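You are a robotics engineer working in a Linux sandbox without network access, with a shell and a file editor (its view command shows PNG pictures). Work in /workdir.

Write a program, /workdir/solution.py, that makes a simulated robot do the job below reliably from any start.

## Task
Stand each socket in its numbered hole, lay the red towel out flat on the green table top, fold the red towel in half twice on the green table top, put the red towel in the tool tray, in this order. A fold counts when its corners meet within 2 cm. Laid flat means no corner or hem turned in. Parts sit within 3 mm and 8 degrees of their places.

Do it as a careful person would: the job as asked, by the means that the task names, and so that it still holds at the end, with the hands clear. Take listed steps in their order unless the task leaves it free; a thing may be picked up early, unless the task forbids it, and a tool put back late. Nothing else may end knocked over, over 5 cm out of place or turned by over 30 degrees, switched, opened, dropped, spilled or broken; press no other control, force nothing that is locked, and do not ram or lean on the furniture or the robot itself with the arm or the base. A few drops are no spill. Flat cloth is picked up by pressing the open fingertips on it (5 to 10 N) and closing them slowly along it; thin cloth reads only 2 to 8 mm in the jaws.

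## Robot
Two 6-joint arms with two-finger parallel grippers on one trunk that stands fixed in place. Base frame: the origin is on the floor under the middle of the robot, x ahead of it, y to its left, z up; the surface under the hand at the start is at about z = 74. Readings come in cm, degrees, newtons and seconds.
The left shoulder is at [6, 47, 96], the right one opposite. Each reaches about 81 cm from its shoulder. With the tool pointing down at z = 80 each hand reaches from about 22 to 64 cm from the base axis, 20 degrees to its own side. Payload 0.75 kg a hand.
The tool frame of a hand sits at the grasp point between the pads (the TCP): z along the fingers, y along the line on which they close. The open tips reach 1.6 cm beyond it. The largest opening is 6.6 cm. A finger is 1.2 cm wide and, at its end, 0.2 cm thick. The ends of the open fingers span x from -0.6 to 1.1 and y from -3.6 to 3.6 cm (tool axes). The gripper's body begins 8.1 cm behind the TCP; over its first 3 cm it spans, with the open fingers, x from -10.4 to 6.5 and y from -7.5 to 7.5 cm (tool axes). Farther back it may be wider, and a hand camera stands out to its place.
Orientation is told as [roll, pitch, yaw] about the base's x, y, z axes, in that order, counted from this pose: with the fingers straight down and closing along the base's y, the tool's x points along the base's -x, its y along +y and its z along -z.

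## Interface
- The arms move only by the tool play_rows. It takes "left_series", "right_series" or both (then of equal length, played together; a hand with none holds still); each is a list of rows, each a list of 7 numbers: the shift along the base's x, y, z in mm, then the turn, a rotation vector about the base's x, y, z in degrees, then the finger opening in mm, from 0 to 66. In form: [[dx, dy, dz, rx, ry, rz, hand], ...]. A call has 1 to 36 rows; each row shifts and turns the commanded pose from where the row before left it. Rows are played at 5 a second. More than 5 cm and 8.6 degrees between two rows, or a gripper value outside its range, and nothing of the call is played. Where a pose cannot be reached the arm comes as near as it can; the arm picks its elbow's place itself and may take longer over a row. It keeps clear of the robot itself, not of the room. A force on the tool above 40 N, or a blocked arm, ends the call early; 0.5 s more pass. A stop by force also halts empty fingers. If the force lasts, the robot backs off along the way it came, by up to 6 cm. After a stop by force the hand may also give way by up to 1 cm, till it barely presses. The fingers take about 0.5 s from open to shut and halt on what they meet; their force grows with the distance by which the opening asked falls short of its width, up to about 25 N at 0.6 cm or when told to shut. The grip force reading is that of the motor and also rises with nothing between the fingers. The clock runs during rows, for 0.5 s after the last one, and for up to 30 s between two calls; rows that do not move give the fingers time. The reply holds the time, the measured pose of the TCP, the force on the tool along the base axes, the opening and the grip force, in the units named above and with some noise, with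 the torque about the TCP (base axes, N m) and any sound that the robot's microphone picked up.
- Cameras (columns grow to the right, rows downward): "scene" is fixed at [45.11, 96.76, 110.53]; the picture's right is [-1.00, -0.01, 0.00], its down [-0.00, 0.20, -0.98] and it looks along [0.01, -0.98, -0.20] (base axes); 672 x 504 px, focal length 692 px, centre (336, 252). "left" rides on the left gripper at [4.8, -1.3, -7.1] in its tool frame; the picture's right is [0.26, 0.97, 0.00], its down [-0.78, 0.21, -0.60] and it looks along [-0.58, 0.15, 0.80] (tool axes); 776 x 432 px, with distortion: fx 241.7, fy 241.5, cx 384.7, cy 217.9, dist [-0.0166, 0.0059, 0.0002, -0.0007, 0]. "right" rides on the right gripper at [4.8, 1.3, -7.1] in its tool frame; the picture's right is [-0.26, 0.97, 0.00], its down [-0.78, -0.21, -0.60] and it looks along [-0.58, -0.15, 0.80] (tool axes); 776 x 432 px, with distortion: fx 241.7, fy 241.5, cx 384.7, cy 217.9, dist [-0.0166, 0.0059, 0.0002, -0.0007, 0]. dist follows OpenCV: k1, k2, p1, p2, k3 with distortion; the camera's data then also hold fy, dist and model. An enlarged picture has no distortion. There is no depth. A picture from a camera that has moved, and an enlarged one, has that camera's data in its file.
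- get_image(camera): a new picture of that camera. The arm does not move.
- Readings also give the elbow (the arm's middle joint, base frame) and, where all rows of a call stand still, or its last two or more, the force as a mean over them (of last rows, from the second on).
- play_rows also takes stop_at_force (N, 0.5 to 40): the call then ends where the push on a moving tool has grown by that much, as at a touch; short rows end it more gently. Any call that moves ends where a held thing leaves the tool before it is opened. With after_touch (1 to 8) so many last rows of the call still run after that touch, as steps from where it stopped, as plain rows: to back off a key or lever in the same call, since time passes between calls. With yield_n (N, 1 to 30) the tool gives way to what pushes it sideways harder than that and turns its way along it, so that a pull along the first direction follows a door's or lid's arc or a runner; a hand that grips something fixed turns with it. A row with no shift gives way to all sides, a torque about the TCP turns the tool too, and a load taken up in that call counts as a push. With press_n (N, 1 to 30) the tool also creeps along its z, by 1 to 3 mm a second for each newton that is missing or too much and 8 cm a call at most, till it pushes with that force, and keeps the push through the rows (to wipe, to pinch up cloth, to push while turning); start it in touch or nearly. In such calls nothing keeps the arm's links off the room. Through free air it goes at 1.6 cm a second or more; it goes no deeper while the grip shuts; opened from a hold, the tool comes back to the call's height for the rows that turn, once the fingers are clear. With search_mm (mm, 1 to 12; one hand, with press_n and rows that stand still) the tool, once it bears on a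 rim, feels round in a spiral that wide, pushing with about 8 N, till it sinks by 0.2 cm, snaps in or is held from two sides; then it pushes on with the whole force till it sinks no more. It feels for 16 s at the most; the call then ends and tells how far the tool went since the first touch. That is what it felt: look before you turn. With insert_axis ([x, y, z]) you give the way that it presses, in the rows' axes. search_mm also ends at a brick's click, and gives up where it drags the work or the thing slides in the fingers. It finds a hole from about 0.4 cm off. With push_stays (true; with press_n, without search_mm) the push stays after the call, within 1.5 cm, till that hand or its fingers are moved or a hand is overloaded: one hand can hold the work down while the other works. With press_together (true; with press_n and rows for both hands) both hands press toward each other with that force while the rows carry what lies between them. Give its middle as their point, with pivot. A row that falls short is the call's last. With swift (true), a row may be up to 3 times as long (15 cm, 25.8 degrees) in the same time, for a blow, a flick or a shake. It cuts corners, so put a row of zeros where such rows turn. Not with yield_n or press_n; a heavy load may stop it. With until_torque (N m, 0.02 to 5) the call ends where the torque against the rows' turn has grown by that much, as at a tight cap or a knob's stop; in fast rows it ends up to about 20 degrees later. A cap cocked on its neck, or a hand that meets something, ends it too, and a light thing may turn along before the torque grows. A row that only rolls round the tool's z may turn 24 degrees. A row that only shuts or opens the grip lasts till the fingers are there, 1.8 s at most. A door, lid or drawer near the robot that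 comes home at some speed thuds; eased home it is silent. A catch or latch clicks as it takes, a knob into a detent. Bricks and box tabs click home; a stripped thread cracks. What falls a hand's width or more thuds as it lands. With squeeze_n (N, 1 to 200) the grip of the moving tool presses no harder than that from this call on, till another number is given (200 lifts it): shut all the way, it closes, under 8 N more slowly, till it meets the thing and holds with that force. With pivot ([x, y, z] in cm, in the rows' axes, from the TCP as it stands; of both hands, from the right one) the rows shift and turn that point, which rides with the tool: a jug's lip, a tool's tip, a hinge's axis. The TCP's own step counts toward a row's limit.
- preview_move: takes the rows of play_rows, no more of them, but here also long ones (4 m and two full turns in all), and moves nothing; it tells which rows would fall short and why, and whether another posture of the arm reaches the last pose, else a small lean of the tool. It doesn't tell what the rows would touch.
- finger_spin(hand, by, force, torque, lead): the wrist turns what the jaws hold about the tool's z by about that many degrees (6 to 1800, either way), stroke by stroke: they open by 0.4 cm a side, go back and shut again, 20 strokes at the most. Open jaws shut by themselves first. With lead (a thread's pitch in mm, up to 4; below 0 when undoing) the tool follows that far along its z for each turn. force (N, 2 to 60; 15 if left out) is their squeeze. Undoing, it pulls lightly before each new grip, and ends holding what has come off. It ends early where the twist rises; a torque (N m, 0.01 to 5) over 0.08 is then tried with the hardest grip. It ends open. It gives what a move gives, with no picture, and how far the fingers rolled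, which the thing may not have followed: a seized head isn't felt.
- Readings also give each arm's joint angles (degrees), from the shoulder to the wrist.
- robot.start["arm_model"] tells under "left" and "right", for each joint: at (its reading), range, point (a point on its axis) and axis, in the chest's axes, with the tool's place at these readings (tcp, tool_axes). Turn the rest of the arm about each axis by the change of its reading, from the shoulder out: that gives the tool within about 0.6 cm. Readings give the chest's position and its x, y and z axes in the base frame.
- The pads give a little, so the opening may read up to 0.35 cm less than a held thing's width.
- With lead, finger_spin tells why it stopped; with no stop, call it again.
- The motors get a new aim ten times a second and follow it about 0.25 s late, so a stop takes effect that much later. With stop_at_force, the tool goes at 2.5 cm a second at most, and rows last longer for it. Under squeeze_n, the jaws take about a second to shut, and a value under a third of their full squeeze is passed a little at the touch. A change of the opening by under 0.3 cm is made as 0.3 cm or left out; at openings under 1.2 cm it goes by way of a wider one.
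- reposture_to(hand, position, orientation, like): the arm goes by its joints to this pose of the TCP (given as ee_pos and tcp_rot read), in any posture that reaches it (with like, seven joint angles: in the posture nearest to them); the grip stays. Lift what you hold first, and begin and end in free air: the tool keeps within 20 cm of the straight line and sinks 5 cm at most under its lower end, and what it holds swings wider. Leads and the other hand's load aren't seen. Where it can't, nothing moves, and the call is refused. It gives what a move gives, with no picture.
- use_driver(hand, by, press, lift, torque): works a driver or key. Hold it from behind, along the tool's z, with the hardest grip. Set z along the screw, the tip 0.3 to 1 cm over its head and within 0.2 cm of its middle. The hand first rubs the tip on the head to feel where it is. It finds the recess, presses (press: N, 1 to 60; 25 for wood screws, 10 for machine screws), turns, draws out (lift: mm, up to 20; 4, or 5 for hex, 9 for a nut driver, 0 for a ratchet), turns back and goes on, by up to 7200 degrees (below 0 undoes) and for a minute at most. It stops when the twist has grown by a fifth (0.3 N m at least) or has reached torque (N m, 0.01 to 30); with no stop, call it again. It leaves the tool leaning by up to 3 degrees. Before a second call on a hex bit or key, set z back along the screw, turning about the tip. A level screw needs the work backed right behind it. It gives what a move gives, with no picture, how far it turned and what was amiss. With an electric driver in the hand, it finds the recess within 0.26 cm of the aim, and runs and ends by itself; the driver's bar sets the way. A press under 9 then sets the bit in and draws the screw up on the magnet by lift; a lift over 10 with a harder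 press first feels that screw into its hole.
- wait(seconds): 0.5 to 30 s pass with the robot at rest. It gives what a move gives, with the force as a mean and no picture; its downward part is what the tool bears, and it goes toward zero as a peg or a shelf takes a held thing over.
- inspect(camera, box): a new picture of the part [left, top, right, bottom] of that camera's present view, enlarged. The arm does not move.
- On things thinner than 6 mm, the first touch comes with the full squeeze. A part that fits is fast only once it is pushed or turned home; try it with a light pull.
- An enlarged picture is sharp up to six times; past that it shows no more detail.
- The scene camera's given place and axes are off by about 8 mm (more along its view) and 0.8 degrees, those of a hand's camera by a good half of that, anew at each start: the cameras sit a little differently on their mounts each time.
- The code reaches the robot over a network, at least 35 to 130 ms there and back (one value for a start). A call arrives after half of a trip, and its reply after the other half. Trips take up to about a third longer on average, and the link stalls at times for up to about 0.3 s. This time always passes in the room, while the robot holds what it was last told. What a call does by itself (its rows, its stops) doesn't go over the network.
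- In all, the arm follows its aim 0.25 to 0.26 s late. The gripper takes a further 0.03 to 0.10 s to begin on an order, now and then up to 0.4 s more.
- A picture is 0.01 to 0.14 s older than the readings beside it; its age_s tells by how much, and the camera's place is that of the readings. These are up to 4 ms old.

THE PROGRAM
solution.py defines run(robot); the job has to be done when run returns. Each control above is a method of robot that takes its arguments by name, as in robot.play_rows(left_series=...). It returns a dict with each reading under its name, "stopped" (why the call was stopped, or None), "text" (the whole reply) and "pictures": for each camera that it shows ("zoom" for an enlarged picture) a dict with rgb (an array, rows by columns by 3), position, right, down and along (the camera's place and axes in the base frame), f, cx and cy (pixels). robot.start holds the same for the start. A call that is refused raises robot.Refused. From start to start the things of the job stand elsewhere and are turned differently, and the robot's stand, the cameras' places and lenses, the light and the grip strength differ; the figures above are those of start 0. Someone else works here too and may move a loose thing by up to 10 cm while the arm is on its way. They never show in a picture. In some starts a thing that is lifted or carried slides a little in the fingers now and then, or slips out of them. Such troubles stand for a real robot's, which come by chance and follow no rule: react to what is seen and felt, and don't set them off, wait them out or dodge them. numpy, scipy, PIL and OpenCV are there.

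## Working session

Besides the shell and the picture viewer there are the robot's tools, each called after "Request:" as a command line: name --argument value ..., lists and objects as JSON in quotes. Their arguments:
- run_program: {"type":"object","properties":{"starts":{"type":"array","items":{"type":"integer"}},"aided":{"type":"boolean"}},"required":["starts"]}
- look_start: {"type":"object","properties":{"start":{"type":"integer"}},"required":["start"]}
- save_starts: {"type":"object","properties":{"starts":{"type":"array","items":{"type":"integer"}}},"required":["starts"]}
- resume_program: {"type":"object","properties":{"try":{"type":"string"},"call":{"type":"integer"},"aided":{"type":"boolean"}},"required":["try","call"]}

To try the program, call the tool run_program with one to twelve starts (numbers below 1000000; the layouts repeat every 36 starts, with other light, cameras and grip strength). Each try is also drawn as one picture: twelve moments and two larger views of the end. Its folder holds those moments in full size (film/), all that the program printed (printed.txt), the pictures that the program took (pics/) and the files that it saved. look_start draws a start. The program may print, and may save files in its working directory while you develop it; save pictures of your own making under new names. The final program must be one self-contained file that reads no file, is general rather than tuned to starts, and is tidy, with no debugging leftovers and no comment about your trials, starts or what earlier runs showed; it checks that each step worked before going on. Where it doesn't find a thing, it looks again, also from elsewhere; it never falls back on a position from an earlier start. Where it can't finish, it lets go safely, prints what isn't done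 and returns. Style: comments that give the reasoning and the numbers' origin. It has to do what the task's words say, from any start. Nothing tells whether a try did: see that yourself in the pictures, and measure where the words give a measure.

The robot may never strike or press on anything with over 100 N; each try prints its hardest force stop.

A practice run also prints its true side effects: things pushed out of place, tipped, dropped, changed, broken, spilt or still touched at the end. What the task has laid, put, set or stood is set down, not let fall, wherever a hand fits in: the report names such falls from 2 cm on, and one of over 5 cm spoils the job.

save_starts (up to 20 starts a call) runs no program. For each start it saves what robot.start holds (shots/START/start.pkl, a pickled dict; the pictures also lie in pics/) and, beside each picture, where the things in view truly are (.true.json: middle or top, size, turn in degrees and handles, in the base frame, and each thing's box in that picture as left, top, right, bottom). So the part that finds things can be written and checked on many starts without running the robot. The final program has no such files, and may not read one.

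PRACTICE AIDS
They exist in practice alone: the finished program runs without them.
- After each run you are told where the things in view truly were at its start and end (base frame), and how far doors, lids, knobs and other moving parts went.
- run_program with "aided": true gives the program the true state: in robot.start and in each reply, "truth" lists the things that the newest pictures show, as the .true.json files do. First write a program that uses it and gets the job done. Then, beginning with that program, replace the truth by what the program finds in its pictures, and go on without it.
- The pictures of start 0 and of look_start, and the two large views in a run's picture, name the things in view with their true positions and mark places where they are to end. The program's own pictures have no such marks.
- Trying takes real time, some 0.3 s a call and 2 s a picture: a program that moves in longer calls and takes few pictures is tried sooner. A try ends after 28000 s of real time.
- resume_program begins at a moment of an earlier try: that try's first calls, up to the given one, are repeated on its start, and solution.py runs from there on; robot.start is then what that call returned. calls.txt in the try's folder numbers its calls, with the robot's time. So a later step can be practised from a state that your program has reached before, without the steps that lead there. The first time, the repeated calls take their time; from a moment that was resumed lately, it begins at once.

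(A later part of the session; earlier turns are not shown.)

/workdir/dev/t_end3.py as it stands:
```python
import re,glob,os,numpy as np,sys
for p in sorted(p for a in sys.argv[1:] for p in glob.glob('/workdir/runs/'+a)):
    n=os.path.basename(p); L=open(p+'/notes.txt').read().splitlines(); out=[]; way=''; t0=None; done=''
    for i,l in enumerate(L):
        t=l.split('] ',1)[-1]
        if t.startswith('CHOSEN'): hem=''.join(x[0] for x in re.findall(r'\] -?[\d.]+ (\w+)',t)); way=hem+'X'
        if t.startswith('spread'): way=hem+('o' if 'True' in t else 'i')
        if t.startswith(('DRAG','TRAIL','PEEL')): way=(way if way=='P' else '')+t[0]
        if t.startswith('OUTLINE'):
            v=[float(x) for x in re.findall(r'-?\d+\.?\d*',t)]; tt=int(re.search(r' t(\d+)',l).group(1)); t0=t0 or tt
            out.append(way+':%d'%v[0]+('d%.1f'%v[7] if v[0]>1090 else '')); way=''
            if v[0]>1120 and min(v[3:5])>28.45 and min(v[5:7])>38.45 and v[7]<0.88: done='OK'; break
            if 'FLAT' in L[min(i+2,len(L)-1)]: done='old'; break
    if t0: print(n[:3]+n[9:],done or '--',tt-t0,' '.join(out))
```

```bash
cd /workdir/dev && cat p5_main.py; cat e31.py; cat rb.sh; cat build.sh; cat mkres.py; cat hooks.py; cat e22.py; cat x13.py
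```

```text
from p4_towel import *  # dev


# ---------------------------------------------------------------------------- the whole job

STEPS = ("stand the sockets in their holes", "lay the towel out flat", "fold the towel twice", "put the towel in the tray")


def work(rig):
    """Do the job, and yield how many of its steps stand done whenever that changes.
    A fold that has gone wrong is opened again, and the towel is begun anew."""
    sockets = Sockets(rig, survey(rig))
    sockets.run()
    note('SOCKETS DONE astray', sockets.home - sockets.block[:2])  # dev
    towel = Towel(rig, sockets.tray, sockets.block)
    towel.limit = CLOCK[0] + LIMIT  # dev
    yield 1
    for attempt in itertools.count():
        towel.look(-14)
        towel.lay_flat()
        yield 2
        if towel.fold_twice(slack=0.1 * attempt):
            yield 3
            if towel.put_away(slack=0.1 * attempt):
                yield 4
                return
        yield 1


def stand_clear(rig):
    """Set down whatever a hand still holds, open both hands and lift them away."""
    for arm in rig.arms:
        if arm.asked < HOLDS < arm.opening:
            rig.go(arm, shifted(arm.pose(), (TABLE + 1 - arm.tip()[2]) * UP), speed=2.5, stop_at_force=12)
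            rig.jaws({arm: [min(arm.opening + 2, FULL_OPEN)] * 2})
    rig.move({arm: [shifted(arm.pose(), max(TABLE + 12 - arm.tip()[2], 0) * UP)] for arm in rig.arms})
    rig.move({arm: arm.by_joints(looking(arm, (36, 30 * arm.side, 102))) for arm in rig.arms},
             openings=dict.fromkeys(rig.arms, FULL_OPEN))


def run(robot):
    rig, done = Rig(robot), 0
    try:
        for done in work(rig):
            pass
        print("Done: the sockets stand in their holes, and the towel lies folded in the tray.")
    except (Trouble, robot.Refused) as trouble:
        print("Stopped: %s. Not done: %s." % (trouble, "; ".join(STEPS[done:])))
    finally:
        stand_clear(rig)
from p4_towel import *  # dev
from hooks import *  # dev

def job(robot):
    rig = resumed(robot)
    tr = rig.saved['truth']
    tray = np.array([*tr['tool tray']['centre'][:2], tr['tool tray']['yaw'] * DEG])
    block = np.array([*tr['socket block']['centre'][:2], tr['socket block']['yaw'] * DEG, 76.6, 0, 0])
    t = Towel(rig, tray, block); t.limit = 560
    t.look()
    try:
        ok = t.fold_twice(0.6); note('FOLDED', ok)
        if ok or t.outline.is_quarter(2): note('PUT', t.put_away(0.6))
    finally:
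        print('\n'.join(l.split('] ', 1)[1][:150].rstrip() for l in open('notes.txt') if len(l.split()) > 3 and l.split()[3] in ('MEET', 'STOPPED', 'RIM', 'UNDER', 'TAKEN', 'BAND', 'LAID', 'SIGHTS', 'CORNER', 'ARC', 'STOWED', 'OUTLINE', 'FOLDED', 'PUT', 'KEY')))

run = harness(job)
#!/bin/bash
# rb.sh eNN.py 'python line'  : resume build with an extra line
cd /workdir/dev; echo "$2" > var.py; ./build.sh p1_core.py p2_vision.py p3_sockets.py p4_towel.py hooks.py res.py var.py $1
#!/bin/bash
# usage: build.sh parts...   (concatenates into ../solution.py, dropping lines marked "# dev")
cd /workdir/dev
keep=0; for f in "$@"; do [ "$f" = hooks.py ] && keep=1; done
python3 - $keep "$@" <<'P'
import sys,re
keep=sys.argv[1]=='1'; out=[]
for f in sys.argv[2:]:
    for l in open(f):
        if re.search(r'# dev\s*$',l) and (not keep or l.startswith('from ')): continue
        out.append(l)
s=''.join(out); s=re.sub(r'\n{4,}','\n\n\n',s)
open('/workdir/solution.py','w').write(s); compile(s,'solution.py','exec'); print(len(s.splitlines()),'lines')
P
"""usage: mkres.py RUN:CALL ...  -> res.py, with what a resumed program needs of the earlier try."""
from devlib import *
import sys, base64, p1_core as C
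out={}
for a in sys.argv[1:]:
    n,c=a.split(':'); c=int(c); r=Run(n)
    while r.log[c][0]!='play_rows': c-=1
    base=r.get('resumed') or {}
    off=base.get('call',0)
    st=pickle.loads([v for k,v in r.state.items() if k[1]=='start'][0])
    rig=C.Rig(Fake(st)); last=None
    for name,k,rep in r.log[:c-off+1]:
        if 'left_ee_pos' in rep:
            last=rep
            for arm in rig.arms: arm.take(rep)
    e=r.get('errors')
    txt=open(r.d+'/notes.txt').read()
    wall,front=[float(x) for x in [l for l in txt.splitlines() if '] wall' in l][0].split()[-2:]]
    small=dict(st); small['pictures']={c_:dict(p,rgb=p['rgb'][::8,::8].copy()) for c_,p in st['pictures'].items()}; small.pop('truth',None); small.pop('text',None)
    extra={t:r.get(t,c-off) for t in ('tray',)}
    assert r.log[c-off][0]=='play_rows', r.log[c-off][0]
    out[tuple(np.round(last['left_ee_pos'][:2]+last['right_ee_pos'][:2],1))+(round(last['t']),)]=dict(start=small,errors=e,wall=wall,front=front,call=c,name=n,balance=[a.balance for a in rig.arms],truth=r.truth[c-off],**extra)
    print(a,c,last['t'],r.truth[c-off]['red towel']['own_corners'])
open('res.py','w').write('''
import base64, zlib
RESUME = pickle.loads(zlib.decompress(base64.b64decode(%r)))
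def resumed(robot):
    now = robot.start
    key = min(RESUME, key=lambda k: abs(k[4] - now['t']) + norm(np.array(k[:4]) - (now['left_ee_pos'][:2] + now['right_ee_pos'][:2])))
    s = RESUME[key]; robot.start = s['start']; keep('start', s['start']); keep('errors', s['errors']); keep('resumed', dict(call=s['call']))
    for k, v in s['truth'].items(): TRUTH.setdefault(k, v)
    rig = Rig(robot); rig.wall, rig.front = s['wall'], s['front']; note('RESUMED', s['name'], s['call']); note('wall', rig.wall, rig.front)
    for arm, e, b in zip(rig.arms, s['errors'], s['balance']):
        arm.errors, arm.balance = e, b; arm.read = np.array(now[arm.name + '_joint angles'])[MOVING_JOINTS] * DEG * arm.signs; arm.take(now)
        arm.asked = 0.0 if arm.opening < 1.5 else arm.opening
    rig.saved = s
    return rig
'''%base64.b64encode(__import__('zlib').compress(pickle.dumps(out))).decode())
from p1_core import *  # dev

import pickle, time, os, sys, traceback
np.set_printoptions(precision=2, suppress=True, linewidth=220)
LOG = []; T0 = time.time(); CLOCK = [0.0, 0]; TRUTH = {}
def note(*a):
    a = ['%.2f' % x if isinstance(x, (float, np.floating)) else x for x in a]
    with open('notes.txt', 'a') as f: print('[c%d t%.0f w%.0f]' % (CLOCK[1], CLOCK[0], time.time() - T0), *a, file=f)
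class Recorder:
    def __init__(s, robot):
        s.robot = robot; s.start = robot.start; s.Refused = robot.Refused; s.last = robot.start
        LOG.append(('start', {}, robot.start))
        for t in robot.start.get('truth', []): TRUTH[t['name']] = t
    def __getattr__(s, name):
        def call(**k):
            r = getattr(s.robot, name)(**k); CLOCK[1] += 1
            if 't' in r: CLOCK[0] = r['t']
            if 'left_ee_pos' in r: s.last = r
            for t in r.get('truth', []): TRUTH[t['name']] = t
            q = dict(r)
            if r.get('pictures'): q['pictures'] = {c: {d: e for d, e in p.items() if d != 'rgb'} for c, p in r['pictures'].items()}
            LOG.append((name, k, q))
            if r.get('stopped'): note('STOPPED', r['stopped'])
            for key in r:
                if 'out of reach' in key or 'sound' in key: note('KEY', key, r[key])
            return r
        return call
def tw(tag):
    t = TRUTH.get('red towel')
    if not t: return None
    if tag: note(tag, *[(k, v) if k not in ('own_corners', 'lies_open', 'top_z') else v for k, v in t.items() if k not in ('name', 'box', 'corners', 'centre')])
    return np.array(t['own_corners'])
STATE = {}
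def keep(tag, thing):
    STATE[(CLOCK[1], tag)] = pickle.dumps(thing)
def dump():
    pickle.dump(LOG, open('log.pkl', 'wb')); pickle.dump(STATE, open('state.pkl', 'wb'))
def harness(job):
    def run(robot):
        try: job(Recorder(robot))
        except Exception: note(traceback.format_exc()); print(traceback.format_exc()[-600:])
        dump(); print('calls', CLOCK[1], 't', CLOCK[0], 'wall %.0f' % (time.time() - T0))
    return run
def label(place):
    c = tw(None)
    if c is None: return None
    d = np.linalg.norm(c[:, :2] - place, axis=1)
    return int(d.argmin()) if d.min() < 2.5 else None
def meet(tag):
    c = tw(None)
    if c is None: return
    z = c[:, 2]; c = c[:, :2]
    note('MEET', tag, 'a', c[0] - c[1], c[3] - c[2], 'b', c[0] - c[3], c[1] - c[2], 'max', np.linalg.norm(c[:, None] - c, axis=-1).max(), 'z', z)

LIMIT = 580
whole = run
def job(robot):
    keep('start', robot.start)
    whole(robot)
run = harness(job)
from mock import *
wire(p4_towel); r=Run('055_start138'); rig=mockrig(r,26)
def lean(arm,place,u,roll):
    best=[]
    for side in (-1,1):
        for tilt in (0,15,30):
            h=arm.radial(place)+wrap(bearing(u)+side*np.pi/2-arm.radial(place))
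            ax=turn(roll*DEG*at_height(left_of(u),0))@hand_axes(h,tilt*DEG)
            y=ax[:,1]*np.sign(ax[:2,1]@u)
            best.append((int(arm.margin(tipped(at_height(place,74)-3.3*y,ax))/DEG),int(h/DEG),tilt))
    return max(best)
for arm in rig.arms:
  for name,pl,sx in (('near',(31,17),1),('near31',(36,17),1),('far',(56,17),-1),('far',(62,17),-1)):
    place=np.array([pl[0],pl[1]*arm.side])
    for ang in (25,45):
        u=np.array([sx*np.sin(ang*DEG),-arm.side*np.cos(ang*DEG)])
        print(arm.name,name,place,ang,[lean(arm,place,u,ro) for ro in (0,10,20,30)])
```

```bash
cd /workdir/dev && sed -n 1,558p p1_core.py | grep -v '^\s*$' | sed -n 20,520p
```

```text
def turn_of(matrix):
    """Rotation vector of a rotation matrix."""
    return Rotation.from_matrix(matrix).as_rotvec()
def about_y(angle):
    c, s = np.cos(angle), np.sin(angle)
    return np.array([[c, 0, s], [0, 1, 0], [-s, 0, c]])
def about_z(angle):
    c, s = np.cos(angle), np.sin(angle)
    return np.array([[c, -s, 0], [s, c, 0], [0, 0, 1]])
def hand_axes(heading, tilt=0.0):
    """Tool axes with level jaws, the fingers leaning from straight down by tilt toward heading."""
    return about_z(heading) @ about_y(np.pi - tilt)
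def wrap(angle):
    return (angle + np.pi) % (2 * np.pi) - np.pi
def norm(vector):
    return np.linalg.norm(vector, axis=-1)
def unit(vector):
    return vector / np.maximum(norm(vector), 1e-9)[..., None]
def direction(angle):
    return np.array([np.cos(angle), np.sin(angle)])
def bearing(vector):
    return np.arctan2(vector[1], vector[0])
def left_of(vector):
    return np.array([-vector[1], vector[0]])
def at_height(points, z):
    """Points of the plan view (x, y), given the height z."""
    points = np.asarray(points, float)[..., :2]
    return np.concatenate([points, np.full(points.shape[:-1] + (1,), z)], -1)
def between(a, b, share):
    """The pose that lies this share of the way from pose a to pose b; a pose is (place, axes)."""
    return a[0] + share * (b[0] - a[0]), turn(share * turn_of(b[1] @ a[1].T)) @ a[1]
# ---------------------------------------------------------------------------- arms
# Link lengths and the crank in the upper arm, from the joint points of arm_model.
UPPER_ARM, FOREARM, HAND, CRANK = 30.585, 30.0, 19.97, 11.23 * DEG
MOVING_JOINTS = [0, 1, 3, 4, 5, 6]      # the third of the seven joints that are read is a dummy
# Half the dead band of each joint: a joint that turns back stands still until its aim has moved
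# by twice this. Measured by stepping the tool to and fro and comparing aim and reading.
DEAD_BAND = np.array([0.12, 0.5, 0.45, 0.05, 0.12, 0.05]) * DEG
# To lift the arm, the shoulder needs this much more for each cm that the hand is out.
LIFT_BAND = np.array([0, 0.03, 0, 0, 0, 0]) * DEG
# Corners of the hand in the tool's axes, from the robot description: the bases of the fingers,
# the bracket on its back, the camera, and the wrist.
HAND_CORNERS = np.array([[x, side * y, z] for side in (-1, 1) for x, y, z in (
    (-1.5, 7.0, -8.1), (1.5, 7.0, -8.1), (-1.5, 7.0, -11.1), (1.5, 7.0, -11.1), (-10.4, 2.5, -8.1),
    (-10.4, 2.5, -13.0), (6.5, 3.5, -7.0), (6.5, 3.5, -11.1), (4.0, 4.0, -22.0), (-4.0, 4.0, -22.0))])
# The same parts as balls of 4 cm radius, for keeping the two hands apart.
HAND_BALLS = np.array([[0, 0, -1], [0, 3.5, -9.5], [0, -3.5, -9.5], [-7, 0, -10.5], [3, 0, -9], [0, 0, -15], [0, 0, -20]])
def hand_points(pose, opening):
    """Points that mark out the hand, on lines from its two fingertips (which come first) to its corners."""
    tips = np.array([[0, side * opening / 2, TIP] for side in (-1, 1)] * 10)
    return pose[0] + np.linspace(tips, HAND_CORNERS, 6).reshape(-1, 3) @ pose[1].T
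class Arm:
    """Kinematics of one arm. Its joint readings are off by constant angles, and its camera sits
    a little off its given place; calibrate() finds both, and all poses here are true ones."""
    def __init__(self, name, start):
        model = start["arm_model"][name]
        self.name = name
        self.side = 1 if name == "left" else -1
        self.shoulder = np.array(model["point"][1]) + start["chest position"]
        self.range = np.array(model["range"])[MOVING_JOINTS] * DEG
        # The left arm counts its three rolling joints the other way round.
        self.signs = np.array([-self.side, 1, 1, -self.side, 1, -self.side])
        self.read = np.array(model["at"])[MOVING_JOINTS] * DEG * self.signs
        place, axes = self.forward(self.read)
        picture = start["pictures"][name]
        self.given_mount = (axes.T @ (picture["position"] - place), axes.T @ picture_axes(picture))
        self.balance = colour_balance(picture["rgb"])
        self.errors = np.zeros(12)      # joint offsets, then shift and turn of the camera
        self.lead = np.zeros(6)         # how far each joint's aim is ahead of the joint
        self.asked = FULL_OPEN
        self.opening = start[name + "_opening"]
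        self.squeeze = 0.0
        self.force = np.zeros(3)  # dev
    def forward(self, q):
        upper, fore = q[1] + CRANK, q[1] + q[2]
        out = UPPER_ARM * np.sin(upper) + FOREARM * np.sin(fore)
        up = UPPER_ARM * np.cos(upper) + FOREARM * np.cos(fore)
        axes = about_z(q[0]) @ about_y(fore) @ about_z(q[3]) @ about_y(q[4]) @ about_z(q[5])
        wrist = self.shoulder + [out * np.cos(q[0]), out * np.sin(q[0]), up]
        return wrist + HAND * axes[:, 2], axes
    def inverse(self, pose, near=None):
        """Joint angles with the elbow up; a pose out of reach gives a straight elbow."""
        place, axes = pose
        wrist = place - HAND * axes[:, 2] - self.shoulder
        span = norm(wrist)
        bend = np.arccos(np.clip((span ** 2 - UPPER_ARM ** 2 - FOREARM ** 2)
                                 / (2 * UPPER_ARM * FOREARM), -1, 1))
        upper = (np.arctan2(np.hypot(wrist[0], wrist[1]), wrist[2])
                 - np.arctan2(FOREARM * np.sin(bend), UPPER_ARM + FOREARM * np.cos(bend)))
        waist = bearing(wrist)
        m = (about_z(waist) @ about_y(upper + bend)).T @ axes
        q = np.array([waist, upper - CRANK, bend + CRANK, np.arctan2(m[1, 2], m[0, 2]),
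                      np.arccos(np.clip(m[2, 2], -1, 1)), np.arctan2(m[2, 1], -m[2, 0])])
        if near is None:
            return q
        # The wrist has a second, flipped posture; an arm under way stays in the nearer one.
        flipped = q * [1, 1, 1, 1, -1, 1] + [0, 0, 0, np.pi, 0, np.pi]
        return near + min(wrap(q - near), wrap(flipped - near), key=norm)
    def margin(self, pose):
        """The angle by which the joints stay inside their useful ranges at this pose. The elbow
        keeps 14 degrees off straight and the wrist 15, as small steps need large turns there."""
        q = self.inverse(pose) - self.errors[:6]
        low, high = self.range.T.copy()
        low[2], low[4] = CRANK + 14 * DEG, 15 * DEG
        low[3], high[3] = -100 * DEG, 100 * DEG
        return min((q - low).min(), (high - q).min()) - 2 * DEG
    def pose(self):
        return self.forward(self.read + self.errors[:6])
    def tip(self):
        place, axes = self.pose()
        return place + TIP * axes[:, 2]
    def camera(self, read, errors=None):
        errors = self.errors if errors is None else errors
        place, axes = self.forward(read + errors[:6])
        shift, mount = self.given_mount
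        return place + axes @ (shift + errors[6:9]), axes @ turn(errors[9:]) @ mount
    def radial(self, point):
        """The heading from the shoulder to a point."""
        return bearing(np.asarray(point)[:2] - self.shoulder[:2])
    def within_band(self, lead, joints):
        out = norm(self.forward(joints)[0][:2] - self.shoulder[:2])
        return np.clip(lead, -DEAD_BAND - LIFT_BAND * out, DEAD_BAND)
    def take(self, reply, aim=None):
        """Note a reply's readings. aim: the last row's joint angles and their lead."""
        name = self.name
        axes = Rotation.from_euler("xyz", reply[name + "_tcp_rot"], degrees=True).as_matrix()
        coarse = np.array(reply[name + "_joint angles"])[MOVING_JOINTS] * DEG * self.signs
        fine = self.inverse((np.array(reply[name + "_ee_pos"]), axes @ hand_axes(0)), coarse)
        # The pose is read more finely than the joints, but fixes them badly near a singularity.
        read = fine if np.abs(fine - coarse).max() < 0.4 * DEG else coarse
        joints, lead = aim or (self.read, self.lead)
        # A joint that has followed its aim is at the edge of its band, wherever it came to rest.
        followed = (read - self.read) * np.sign(lead) > 0.15 * DEG
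        lead = np.where(followed & (np.abs(lead) >= DEAD_BAND), lead, joints + lead - read)
        if "commanded pose is now the measured one" in (reply.get("stopped") or ""):
            lead = np.zeros(6)
        self.lead, self.read = self.within_band(lead, read), read
        self.opening, self.squeeze = reply[name + "_opening"], reply[name + "_gripper_force"]
        self.force = np.array(reply[name + "_wrist_force"])  # dev
    def rows(self, poses):
        """Rows that lead through these poses, each joint's aim led across its dead band."""
        path = [self.read]
        for pose in poses:
            path.append(self.inverse(pose, path[-1] + self.errors[:6]) - self.errors[:6])
        # A joint is worth leading across its band only where it has a tenth of a degree to go.
        moving = np.ptp(path, axis=0) > 0.1 * DEG
        lead, rows = self.lead, []
        before = self.forward(self.read + lead)
        for joints, goal in zip(path, path[1:]):
            lead = self.within_band(lead + 20 * moving * (goal - joints), goal)
            after = self.forward(goal + lead)
            rows.append((np.r_[10 * (after[0] - before[0]), turn_of(after[1] @ before[1].T) / DEG], (goal, lead)))
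            before = after
        return rows
    def steered(self, point, target, axes):
        """The pose near axes that takes a point of the hand (in the tool's axes) to target with
        the elbow still. In a short way down the elbow hardly turns, so its dead band would show in
        full as a side step; the wrist, with half the band and half the lever, stands in for it."""
        joints = self.read + self.errors[:6]
        def pose(steps):
            return self.forward(joints + np.insert(steps, 2, 0))
        def misfit(steps):
            place, turned = pose(steps)
            return np.r_[(place + turned @ point - target) / 0.01, turn_of(turned @ axes.T) / DEG]
        return pose(optimize.least_squares(misfit, np.zeros(5)).x)
    def dipped(self, pose, depth):
        """The pose that lies depth lower by a turn of the shoulder alone."""
        return self.forward(self.inverse(pose) + [0, depth / norm(pose[0][:2] - self.shoulder[:2]), 0, 0, 0, 0])
    def by_joints(self, goal):
        """Waypoints to a pose on which every joint turns evenly, so that the wrist is never straight."""
        start = self.pose()
        poses = map(self.forward, np.linspace(self.inverse(start), self.inverse(goal), 5)[1:])
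        return [(at_height(place, max(place[2], min(start[0][2], goal[0][2]))), axes) for place, axes in poses]
class Rig:
    """The robot: moves, grips and pictures, all in true poses."""
    def __init__(self, robot):
        self.robot = robot
        self.left, self.right = Arm("left", robot.start), Arm("right", robot.start)
        self.arms = (self.left, self.right)
        self.wall = -np.inf             # y of the wall at the table's right end, once it is seen
        self.front = None               # x of the table's near edge, likewise
    def wall_gap(self, pose):
        return (pose[0] + HAND_CORNERS @ pose[1].T)[:, 1].min() - self.wall
    def fits(self, arm, *poses):
        """How freely an arm takes these poses: its least margin, where a cm beyond the first to
        the wall counts like 5 degrees in a joint. Below zero it cannot take them."""
        return min(min(arm.margin(pose), (self.wall_gap(pose) - 1) * 5 * DEG) for pose in poses)
    @staticmethod
    def hand_gap(left, right):
        a, b = (place + HAND_BALLS @ axes.T for place, axes in (left, right))
        return norm(a[:, None] - b).min() - 8
    def way(self, start, goal, height):
        """Waypoints that rise to height, cross over, keeping off the wall, and come down."""
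        ends = [(at_height(place, max(place[2], height)), axes) for place, axes in (start, goal)]
        across = [between(*ends, share) for share in np.linspace(0, 1, 7)]
        across[1:-1] = [(place + [0, max(0, 1.5 - self.wall_gap((place, axes))), 0], axes) for place, axes in across[1:-1]]
        return across + [goal]
    def travel(self, arm, goal, height=84.0, **options):
        return self.go(arm, *self.way(arm.pose(), goal, height), **options)
    def play(self, rows, openings, **options):
        """Play rows ({arm: [(step, aim), ...]}) with an opening for each; True if none stopped."""
        count = len(next(iter(rows.values())))
        for first in range(0, count, 36):
            part = slice(first, first + 36)
            series = {arm.name + "_series": [[*map(float, step), 10 * float(opening)] for
                                             (step, _), opening in zip(rows[arm][part], openings[arm][part])]
                      for arm in rows}
            reply = self.robot.play_rows(**series, **options)
            for arm in self.arms:
                arm.take(reply, rows[arm][part][-1][1] if arm in rows else None)
            for arm in rows:
                arm.asked = openings[arm][part][-1]
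            if reply["stopped"]:
                return False
        return True
    def move(self, paths, speed=16.0, openings=None, rest=0, **options):
        """Move arms together along their waypoints ({arm: [pose, ...]}, equally many), at up to
        speed (cm/s), easing in and out; then stand for rest rows."""
        paths = {arm: [arm.pose()] + list(path) for arm, path in paths.items()}
        # Legs are timed by the slower hand; 30 degrees a second stays inside a row's limit.
        legs = np.max([[max(norm(b[0] - a[0]) / speed, norm(turn_of(b[1] @ a[1].T)) / (30 * DEG))
                        for a, b in zip(path, path[1:])] for path in paths.values()], axis=0)
        marks = np.r_[0, np.cumsum(legs + 1e-6)]
        count = int(np.ceil(marks[-1] * 5))
        pace = np.ones(1) if count <= 1 else np.r_[0.5, np.ones(count - 1), 0.35]
        where = np.interp(np.cumsum(pace) / pace.sum() * marks[-1], marks, np.arange(len(marks)))
        where = np.r_[where, np.full(rest, where[-1])]
        legs = np.minimum(where.astype(int), len(marks) - 2)
        rows = {arm: arm.rows([between(path[i], path[i + 1], w - i) for i, w in zip(legs, where)])
                for arm, path in paths.items()}
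        rows = within_row_limits(rows)
        count = len(next(iter(rows.values())))
        openings = {arm: [(openings or {}).get(arm, arm.asked)] * count for arm in paths}
        return self.play(rows, openings, **options)
    def go(self, arm, *path, opening=None, **options):
        return self.move({arm: path}, openings=None if opening is None else {arm: opening}, **options)
    def settle(self, goals, within=0.15, tries=3):
        """Correct what friction left of the last move, until each TCP is at its goal."""
        for _ in range(tries):
            off = {arm: [goal] for arm, goal in goals.items() if norm(arm.pose()[0] - goal[0]) > within}
            if not off:
                return True
            self.move(off, speed=5)
        return all(norm(arm.pose()[0] - goal[0]) <= 2 * within for arm, goal in goals.items())
    def jaws(self, openings, **options):
        """Stand still and take the jaws through these openings ({arm: [cm, ...]})."""
        rows = {arm: [(np.zeros(6), None)] * len(steps) for arm, steps in openings.items()}
        return self.play(rows, openings, **options)
    def unwind(self, arm, pose):
        """If an arm's wrist has flipped over, go to a pose in the usual posture."""
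        if abs(arm.read[3]) > 120 * DEG or arm.read[4] < 0:
            joints = arm.inverse(pose) - arm.errors[:6]
            place, axes = arm.forward(joints)
            reply = self.robot.reposture_to(
                hand=arm.name, position=place.tolist(), like=np.insert(joints * arm.signs / DEG, 2, 0).tolist(),
                orientation=Rotation.from_matrix(axes @ hand_axes(0).T).as_euler("xyz", degrees=True).tolist())
            for each in self.arms:
                each.take(reply)
    def look(self, arm):
        return View(self.robot.get_image(camera=arm.name)["pictures"][arm.name], arm)
def within_row_limits(rows):
    """Split the rows that would pass the limit of 5 cm and 8.6 degrees."""
    split = {arm: [] for arm in rows}
    for group in zip(*rows.values()):
        parts = 1 + int(max(max(norm(step[:3]) / 49, norm(step[3:]) / 8.5) for step, _ in group))
        for arm, (step, aim) in zip(rows, group):
            split[arm] += [(step / parts, aim)] * parts
    return split
# ---------------------------------------------------------------------------- pictures
def picture_axes(picture):
    u, _, vt = np.linalg.svd(np.array([picture["right"], picture["down"], picture["along"]]).T)
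    return u @ vt
def hsv(rgb):
    """Hue in degrees (-180 to 180, red at 0), saturation and brightness (0 to 1)."""
    smooth = cv2.GaussianBlur(rgb.astype(np.float32) / 255, (0, 0), 0.7)
    hue, saturation, value = cv2.split(cv2.cvtColor(smooth, cv2.COLOR_RGB2HSV))
    return np.where(hue > 180, hue - 360, hue), saturation, value
def colour_balance(rgb):
    """Gains that undo a camera's colour cast, by giving the table top one fixed green."""
    hue, saturation, value = hsv(rgb)
    table = (hue > 75) & (saturation > 0.2) & (value > 0.15)
    if table.mean() < 0.01:
        return np.ones(3)
    return np.array([0.70, 1.0, 0.76]) / np.median(rgb[table] / np.maximum(rgb[table][:, 1:2], 1), axis=0)
class Plan:
    """A grid over the table, onto which pictures are redrawn as if seen from straight above.
    Rows run along x and columns along y."""
    def __init__(self, low, high, cell):
        self.low, self.cell = np.array(low, float), cell
        self.points = np.stack(np.meshgrid(np.arange(low[0], high[0], cell),
                                           np.arange(low[1], high[1], cell), indexing="ij"), -1)
    @classmethod
    def around(cls, centre, radius, cell):
        return cls(np.asarray(centre)[:2] - radius, np.asarray(centre)[:2] + radius, cell)
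    def place(self, row_column):
        return self.low + self.cell * np.asarray(row_column, float)
    def sample(self, image, points):
        index = (np.asarray(points)[..., :2] - self.low) / self.cell
        return ndimage.map_coordinates(image.astype(np.float32), np.moveaxis(index, -1, 0), order=1)
class View:
    """A hand camera's picture. It keeps the joint readings, so its pose follows the calibration."""
    def __init__(self, picture, arm):
        self.arm, self.rgb, self.opening = arm, picture["rgb"], arm.opening
        self.focal = np.array([picture["f"], picture.get("fy", picture["f"])])
        self.centre = np.array([picture["cx"], picture["cy"]])
        self.dist = np.array(picture.get("dist", np.zeros(5)), float)
        self.read = arm.read
    def pose(self):
        return self.arm.camera(self.read)
    def pixels(self, points):
        """Where points appear; those behind the camera are put far outside the picture."""
        place, axes = self.pose()
        local = (points - place) @ axes
        depth = np.maximum(local[..., 2], 1e-3)
        x, y = local[..., 0] / depth, local[..., 1] / depth
        r2 = np.minimum(x * x + y * y, 6)
        k1, k2, p1, p2, k3 = self.dist
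        gain = 1 + r2 * (k1 + r2 * (k2 + r2 * k3))
        bent = np.stack([x * gain + 2 * p1 * x * y + p2 * (r2 + 2 * x * x),
                         y * gain + 2 * p2 * x * y + p1 * (r2 + 2 * y * y)], -1)
        return np.where(local[..., 2:] > 0.5, bent * self.focal + self.centre, -1e4)
    def sights(self, pixels):
        """Lines of sight through pixels, in the camera's axes, with depth 1."""
        matrix = np.array([[self.focal[0], 0, self.centre[0]], [0, self.focal[1], self.centre[1]], [0, 0, 1]])
        flat = cv2.undistortPoints(np.array(pixels, float).reshape(-1, 1, 2), matrix, self.dist)
        return at_height(flat.reshape(-1, 2), 1.0)
    def from_above(self, plan, z, image=None):
        """The picture (or an image of its size) redrawn on the level z."""
        pixels = self.pixels(at_height(plan.points, z)).astype(np.float32)
        return cv2.remap(self.rgb if image is None else image, pixels, None, cv2.INTER_LINEAR)
    def sees(self, plan, z, slant):
        """Which points of a plan lie no farther out than slant times the camera's height over z."""
        camera = self.pose()[0]
        return norm(plan.points - camera[:2]) < slant * (camera[2] - z)
    def colours(self):
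        return hsv(self.rgb * self.arm.balance)
    def green(self):
        hue, saturation, value = self.colours()
        return ((hue > 75) | (hue < -175)) & (saturation > 0.16) & (value > 0.07)
    def red(self):
        hue, saturation, value = self.colours()
        return (hue > -25) & (hue < 17) & (saturation > 0.35) & (value > 0.06)
def disc(radius):
    size = 2 * int(round(radius)) + 1
    return cv2.getStructuringElement(cv2.MORPH_ELLIPSE, (size, size))
# ---------------------------------------------------------------------------- calibration
def table_marks(view):
    """Stains of the table top in a view: their places, lines of sight and SIFT descriptors."""
    camera = view.pose()[0]
    # Beyond 2.4 times the camera's height (25 degrees above the table) the stains smear.
    reach = min(2.4 * (camera[2] - TABLE), 50)
    plan = Plan.around(camera, reach, 0.15)
    green = view.from_above(plan, TABLE, view.green().astype(np.uint8))
    green = cv2.morphologyEx(green, cv2.MORPH_CLOSE, disc(3)) & (norm(plan.points - camera[:2]) < reach)
    green = cv2.erode(green, disc(4))
    weight = green.astype(np.float32)
    light = np.log(view.from_above(plan, TABLE)[..., 1].astype(np.float32) + 5)
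    # Taking out the local mean takes out shadows and the exposure.
    light -= cv2.blur(light * weight, (35, 35)) / (cv2.blur(weight, (35, 35)) + 1e-3)
    image = np.clip(128 + 400 * light * weight, 0, 255).astype(np.uint8)
    keys, descriptors = cv2.SIFT_create(1200, contrastThreshold=0.02).detectAndCompute(image, green)
    if len(keys) < 12:
        return None
    places = plan.place([key.pt[::-1] for key in keys])
    return places, view.sights(view.pixels(at_height(places, TABLE))), descriptors
def shared_marks(a, b):
    """Lines of sight of up to 60 stains that two views both show."""
    pairs = np.array([(m.queryIdx, m.trainIdx) for m, n in cv2.BFMatcher().knnMatch(a[2], b[2], k=2)
                      if m.distance < 0.8 * n.distance]).reshape(-1, 2)
    # 6 degrees of error in both views part a stain's two places by less than 14 cm.
    pairs = pairs[norm(a[0][pairs[:, 0]] - b[0][pairs[:, 1]]) < 14]
    if len(pairs) < 12:
        return None
    _, good = cv2.findHomography(a[0][pairs[:, 0]], b[0][pairs[:, 1]], cv2.RANSAC, 0.25)
    if good is None or good.sum() < 12:
        return None
    pairs = pairs[good.ravel() > 0]
    pairs = pairs[np.linspace(0, len(pairs) - 1, min(60, len(pairs))).astype(int)]
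    return a[1][pairs[:, 0]], b[1][pairs[:, 1]]
class Calibration:
    """Finds both arms' errors: with the right ones, every stain of the table top lies at one and
    the same place in all pictures that show it."""
    # Expected sizes of the errors, from the robot description: joints, camera shift, camera turn.
    SPREAD = np.tile([3 * DEG] * 6 + [0.6] * 3 + [0.5 * DEG] * 3, 2)
    def __init__(self, rig):
        self.arms, self.views, self.marks, self.links = rig.arms, [], [], []
        self.doubt = np.diag(self.SPREAD ** 2)
    def add(self, view):
        marks = table_marks(view)
        if marks is None:
            return
        for other, known in enumerate(self.marks):
            shared = shared_marks(marks, known)
            if shared is not None:
                self.links.append((len(self.views), other, *shared))
        self.views.append(view)
        self.marks.append(marks)
    def misfit(self, errors):
        """In pixels, how far each stain seen in one view falls from where the other view has it."""
        own = dict(zip(self.arms, errors.reshape(2, 12)))
        poses = [view.arm.camera(view.read, own[view.arm]) for view in self.views]
        misses = []
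        for i, j, a, b in self.links:
            for (p, axes), (q, other_axes), here, there in ((poses[i], poses[j], a, b), (poses[j], poses[i], b, a)):
                rays = here @ axes.T
                local = (p + rays * (TABLE - p[2]) / rays[:, 2:] - q) @ other_axes
                misses.append(local[:, :2] / local[:, 2:] - there[:, :2])
        return np.concatenate(misses) * self.views[0].focal[0]
    def solve(self):
        """Gauss-Newton steps that trust large misses less and less; gives the median miss."""
        if not self.links:
            return np.inf
        errors = np.concatenate([arm.errors for arm in self.arms])
        for _ in range(10):
            miss = self.misfit(errors)
            scale = max(1.0, 2 * np.median(norm(miss)))
            weight = np.repeat(1 / (1 + (norm(miss) / scale) ** 2), 2)
            slopes = np.array([(self.misfit(errors + step) - miss).ravel() / 1e-3
                               for step in np.diag(1e-3 * self.SPREAD)])
            normal = (slopes * weight) @ slopes.T + np.eye(24)
            step = np.linalg.solve(normal, slopes @ (weight * miss.ravel()) + errors / self.SPREAD)
            errors = errors - step * self.SPREAD
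            if np.abs(step).max() < 0.01:
                break
        for arm, own in zip(self.arms, errors.reshape(2, 12)):
            arm.errors = own
        self.doubt = np.linalg.inv(normal) * np.outer(self.SPREAD, self.SPREAD)
        return np.median(norm(self.misfit(errors)))
```

```bash
cd /workdir/dev && python3 t_end3.py '061_*' | cut -c1-220 | head -120
```

```text
061165 OK 310 :345 D:628 D:735 12o:1149d1.3 03i:1162d1.1 03i:1160d1.2 12o:1112d0.8 03i:1136d0.8
061166 -- 458 :379 D:423 13o:576 02i:600 D:628 D:639 N2o:887 D:1119d1.0 31o:685 10i:806 D:1072 3No:1020
061167 OK 281 :343 D:651 D:795 12o:1116d2.0 03X:1116d1.5 03i:1125d1.3 03i:1141d1.2 12o:1135d0.8
061168 OK 187 :331 D:411 N3o:605 N3i:1008 12o:1142d0.8
061169 OK 382 :323 :392 :384 D:544 23o:933 30i:1103d1.5 12o:1146d1.0 03i:1159d1.4 12X:1156d1.1 12o:1115d1.0 30i:1122d0.7
061170 OK 388 :279 D:435 D:647 12o:887 D:905 12o:839 1Ni:862 NNi:814 12o:1073 03i:1144d0.6
061171 OK 330 :299 D:313 N3o:765 30i:1038 10i:905 23X:892 23X:898 23o:1128d0.6 12i:1136d0.8
061172 OK 430 :331 D:293 NNo:447 0No:442 1Ni:437 D:496 N3o:796 12i:1120d1.2 12i:1117d1.3 03o:1133d0.5
061173 -- 458 :392 D:414 23o:1048 23o:885 30i:1026 N2o:1048 N3i:1037 23i:1090 30i:1102d3.3 N2X:1084 30i:1128d1.6
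061174 OK 112 :330 D:698 D:767 12o:1144d0.9
061176 OK 161 :318 D:545 D:751 12o:1113d1.8 03i:1159d0.4
061177 -- 449 :338 D:684 D:665 12o:1115d5.7 03i:1137d4.1 03i:1133d4.4 23i:1029 32i:1077 30i:1116d3.7 N2o:1099d2.3 03i:1159d2.7
```

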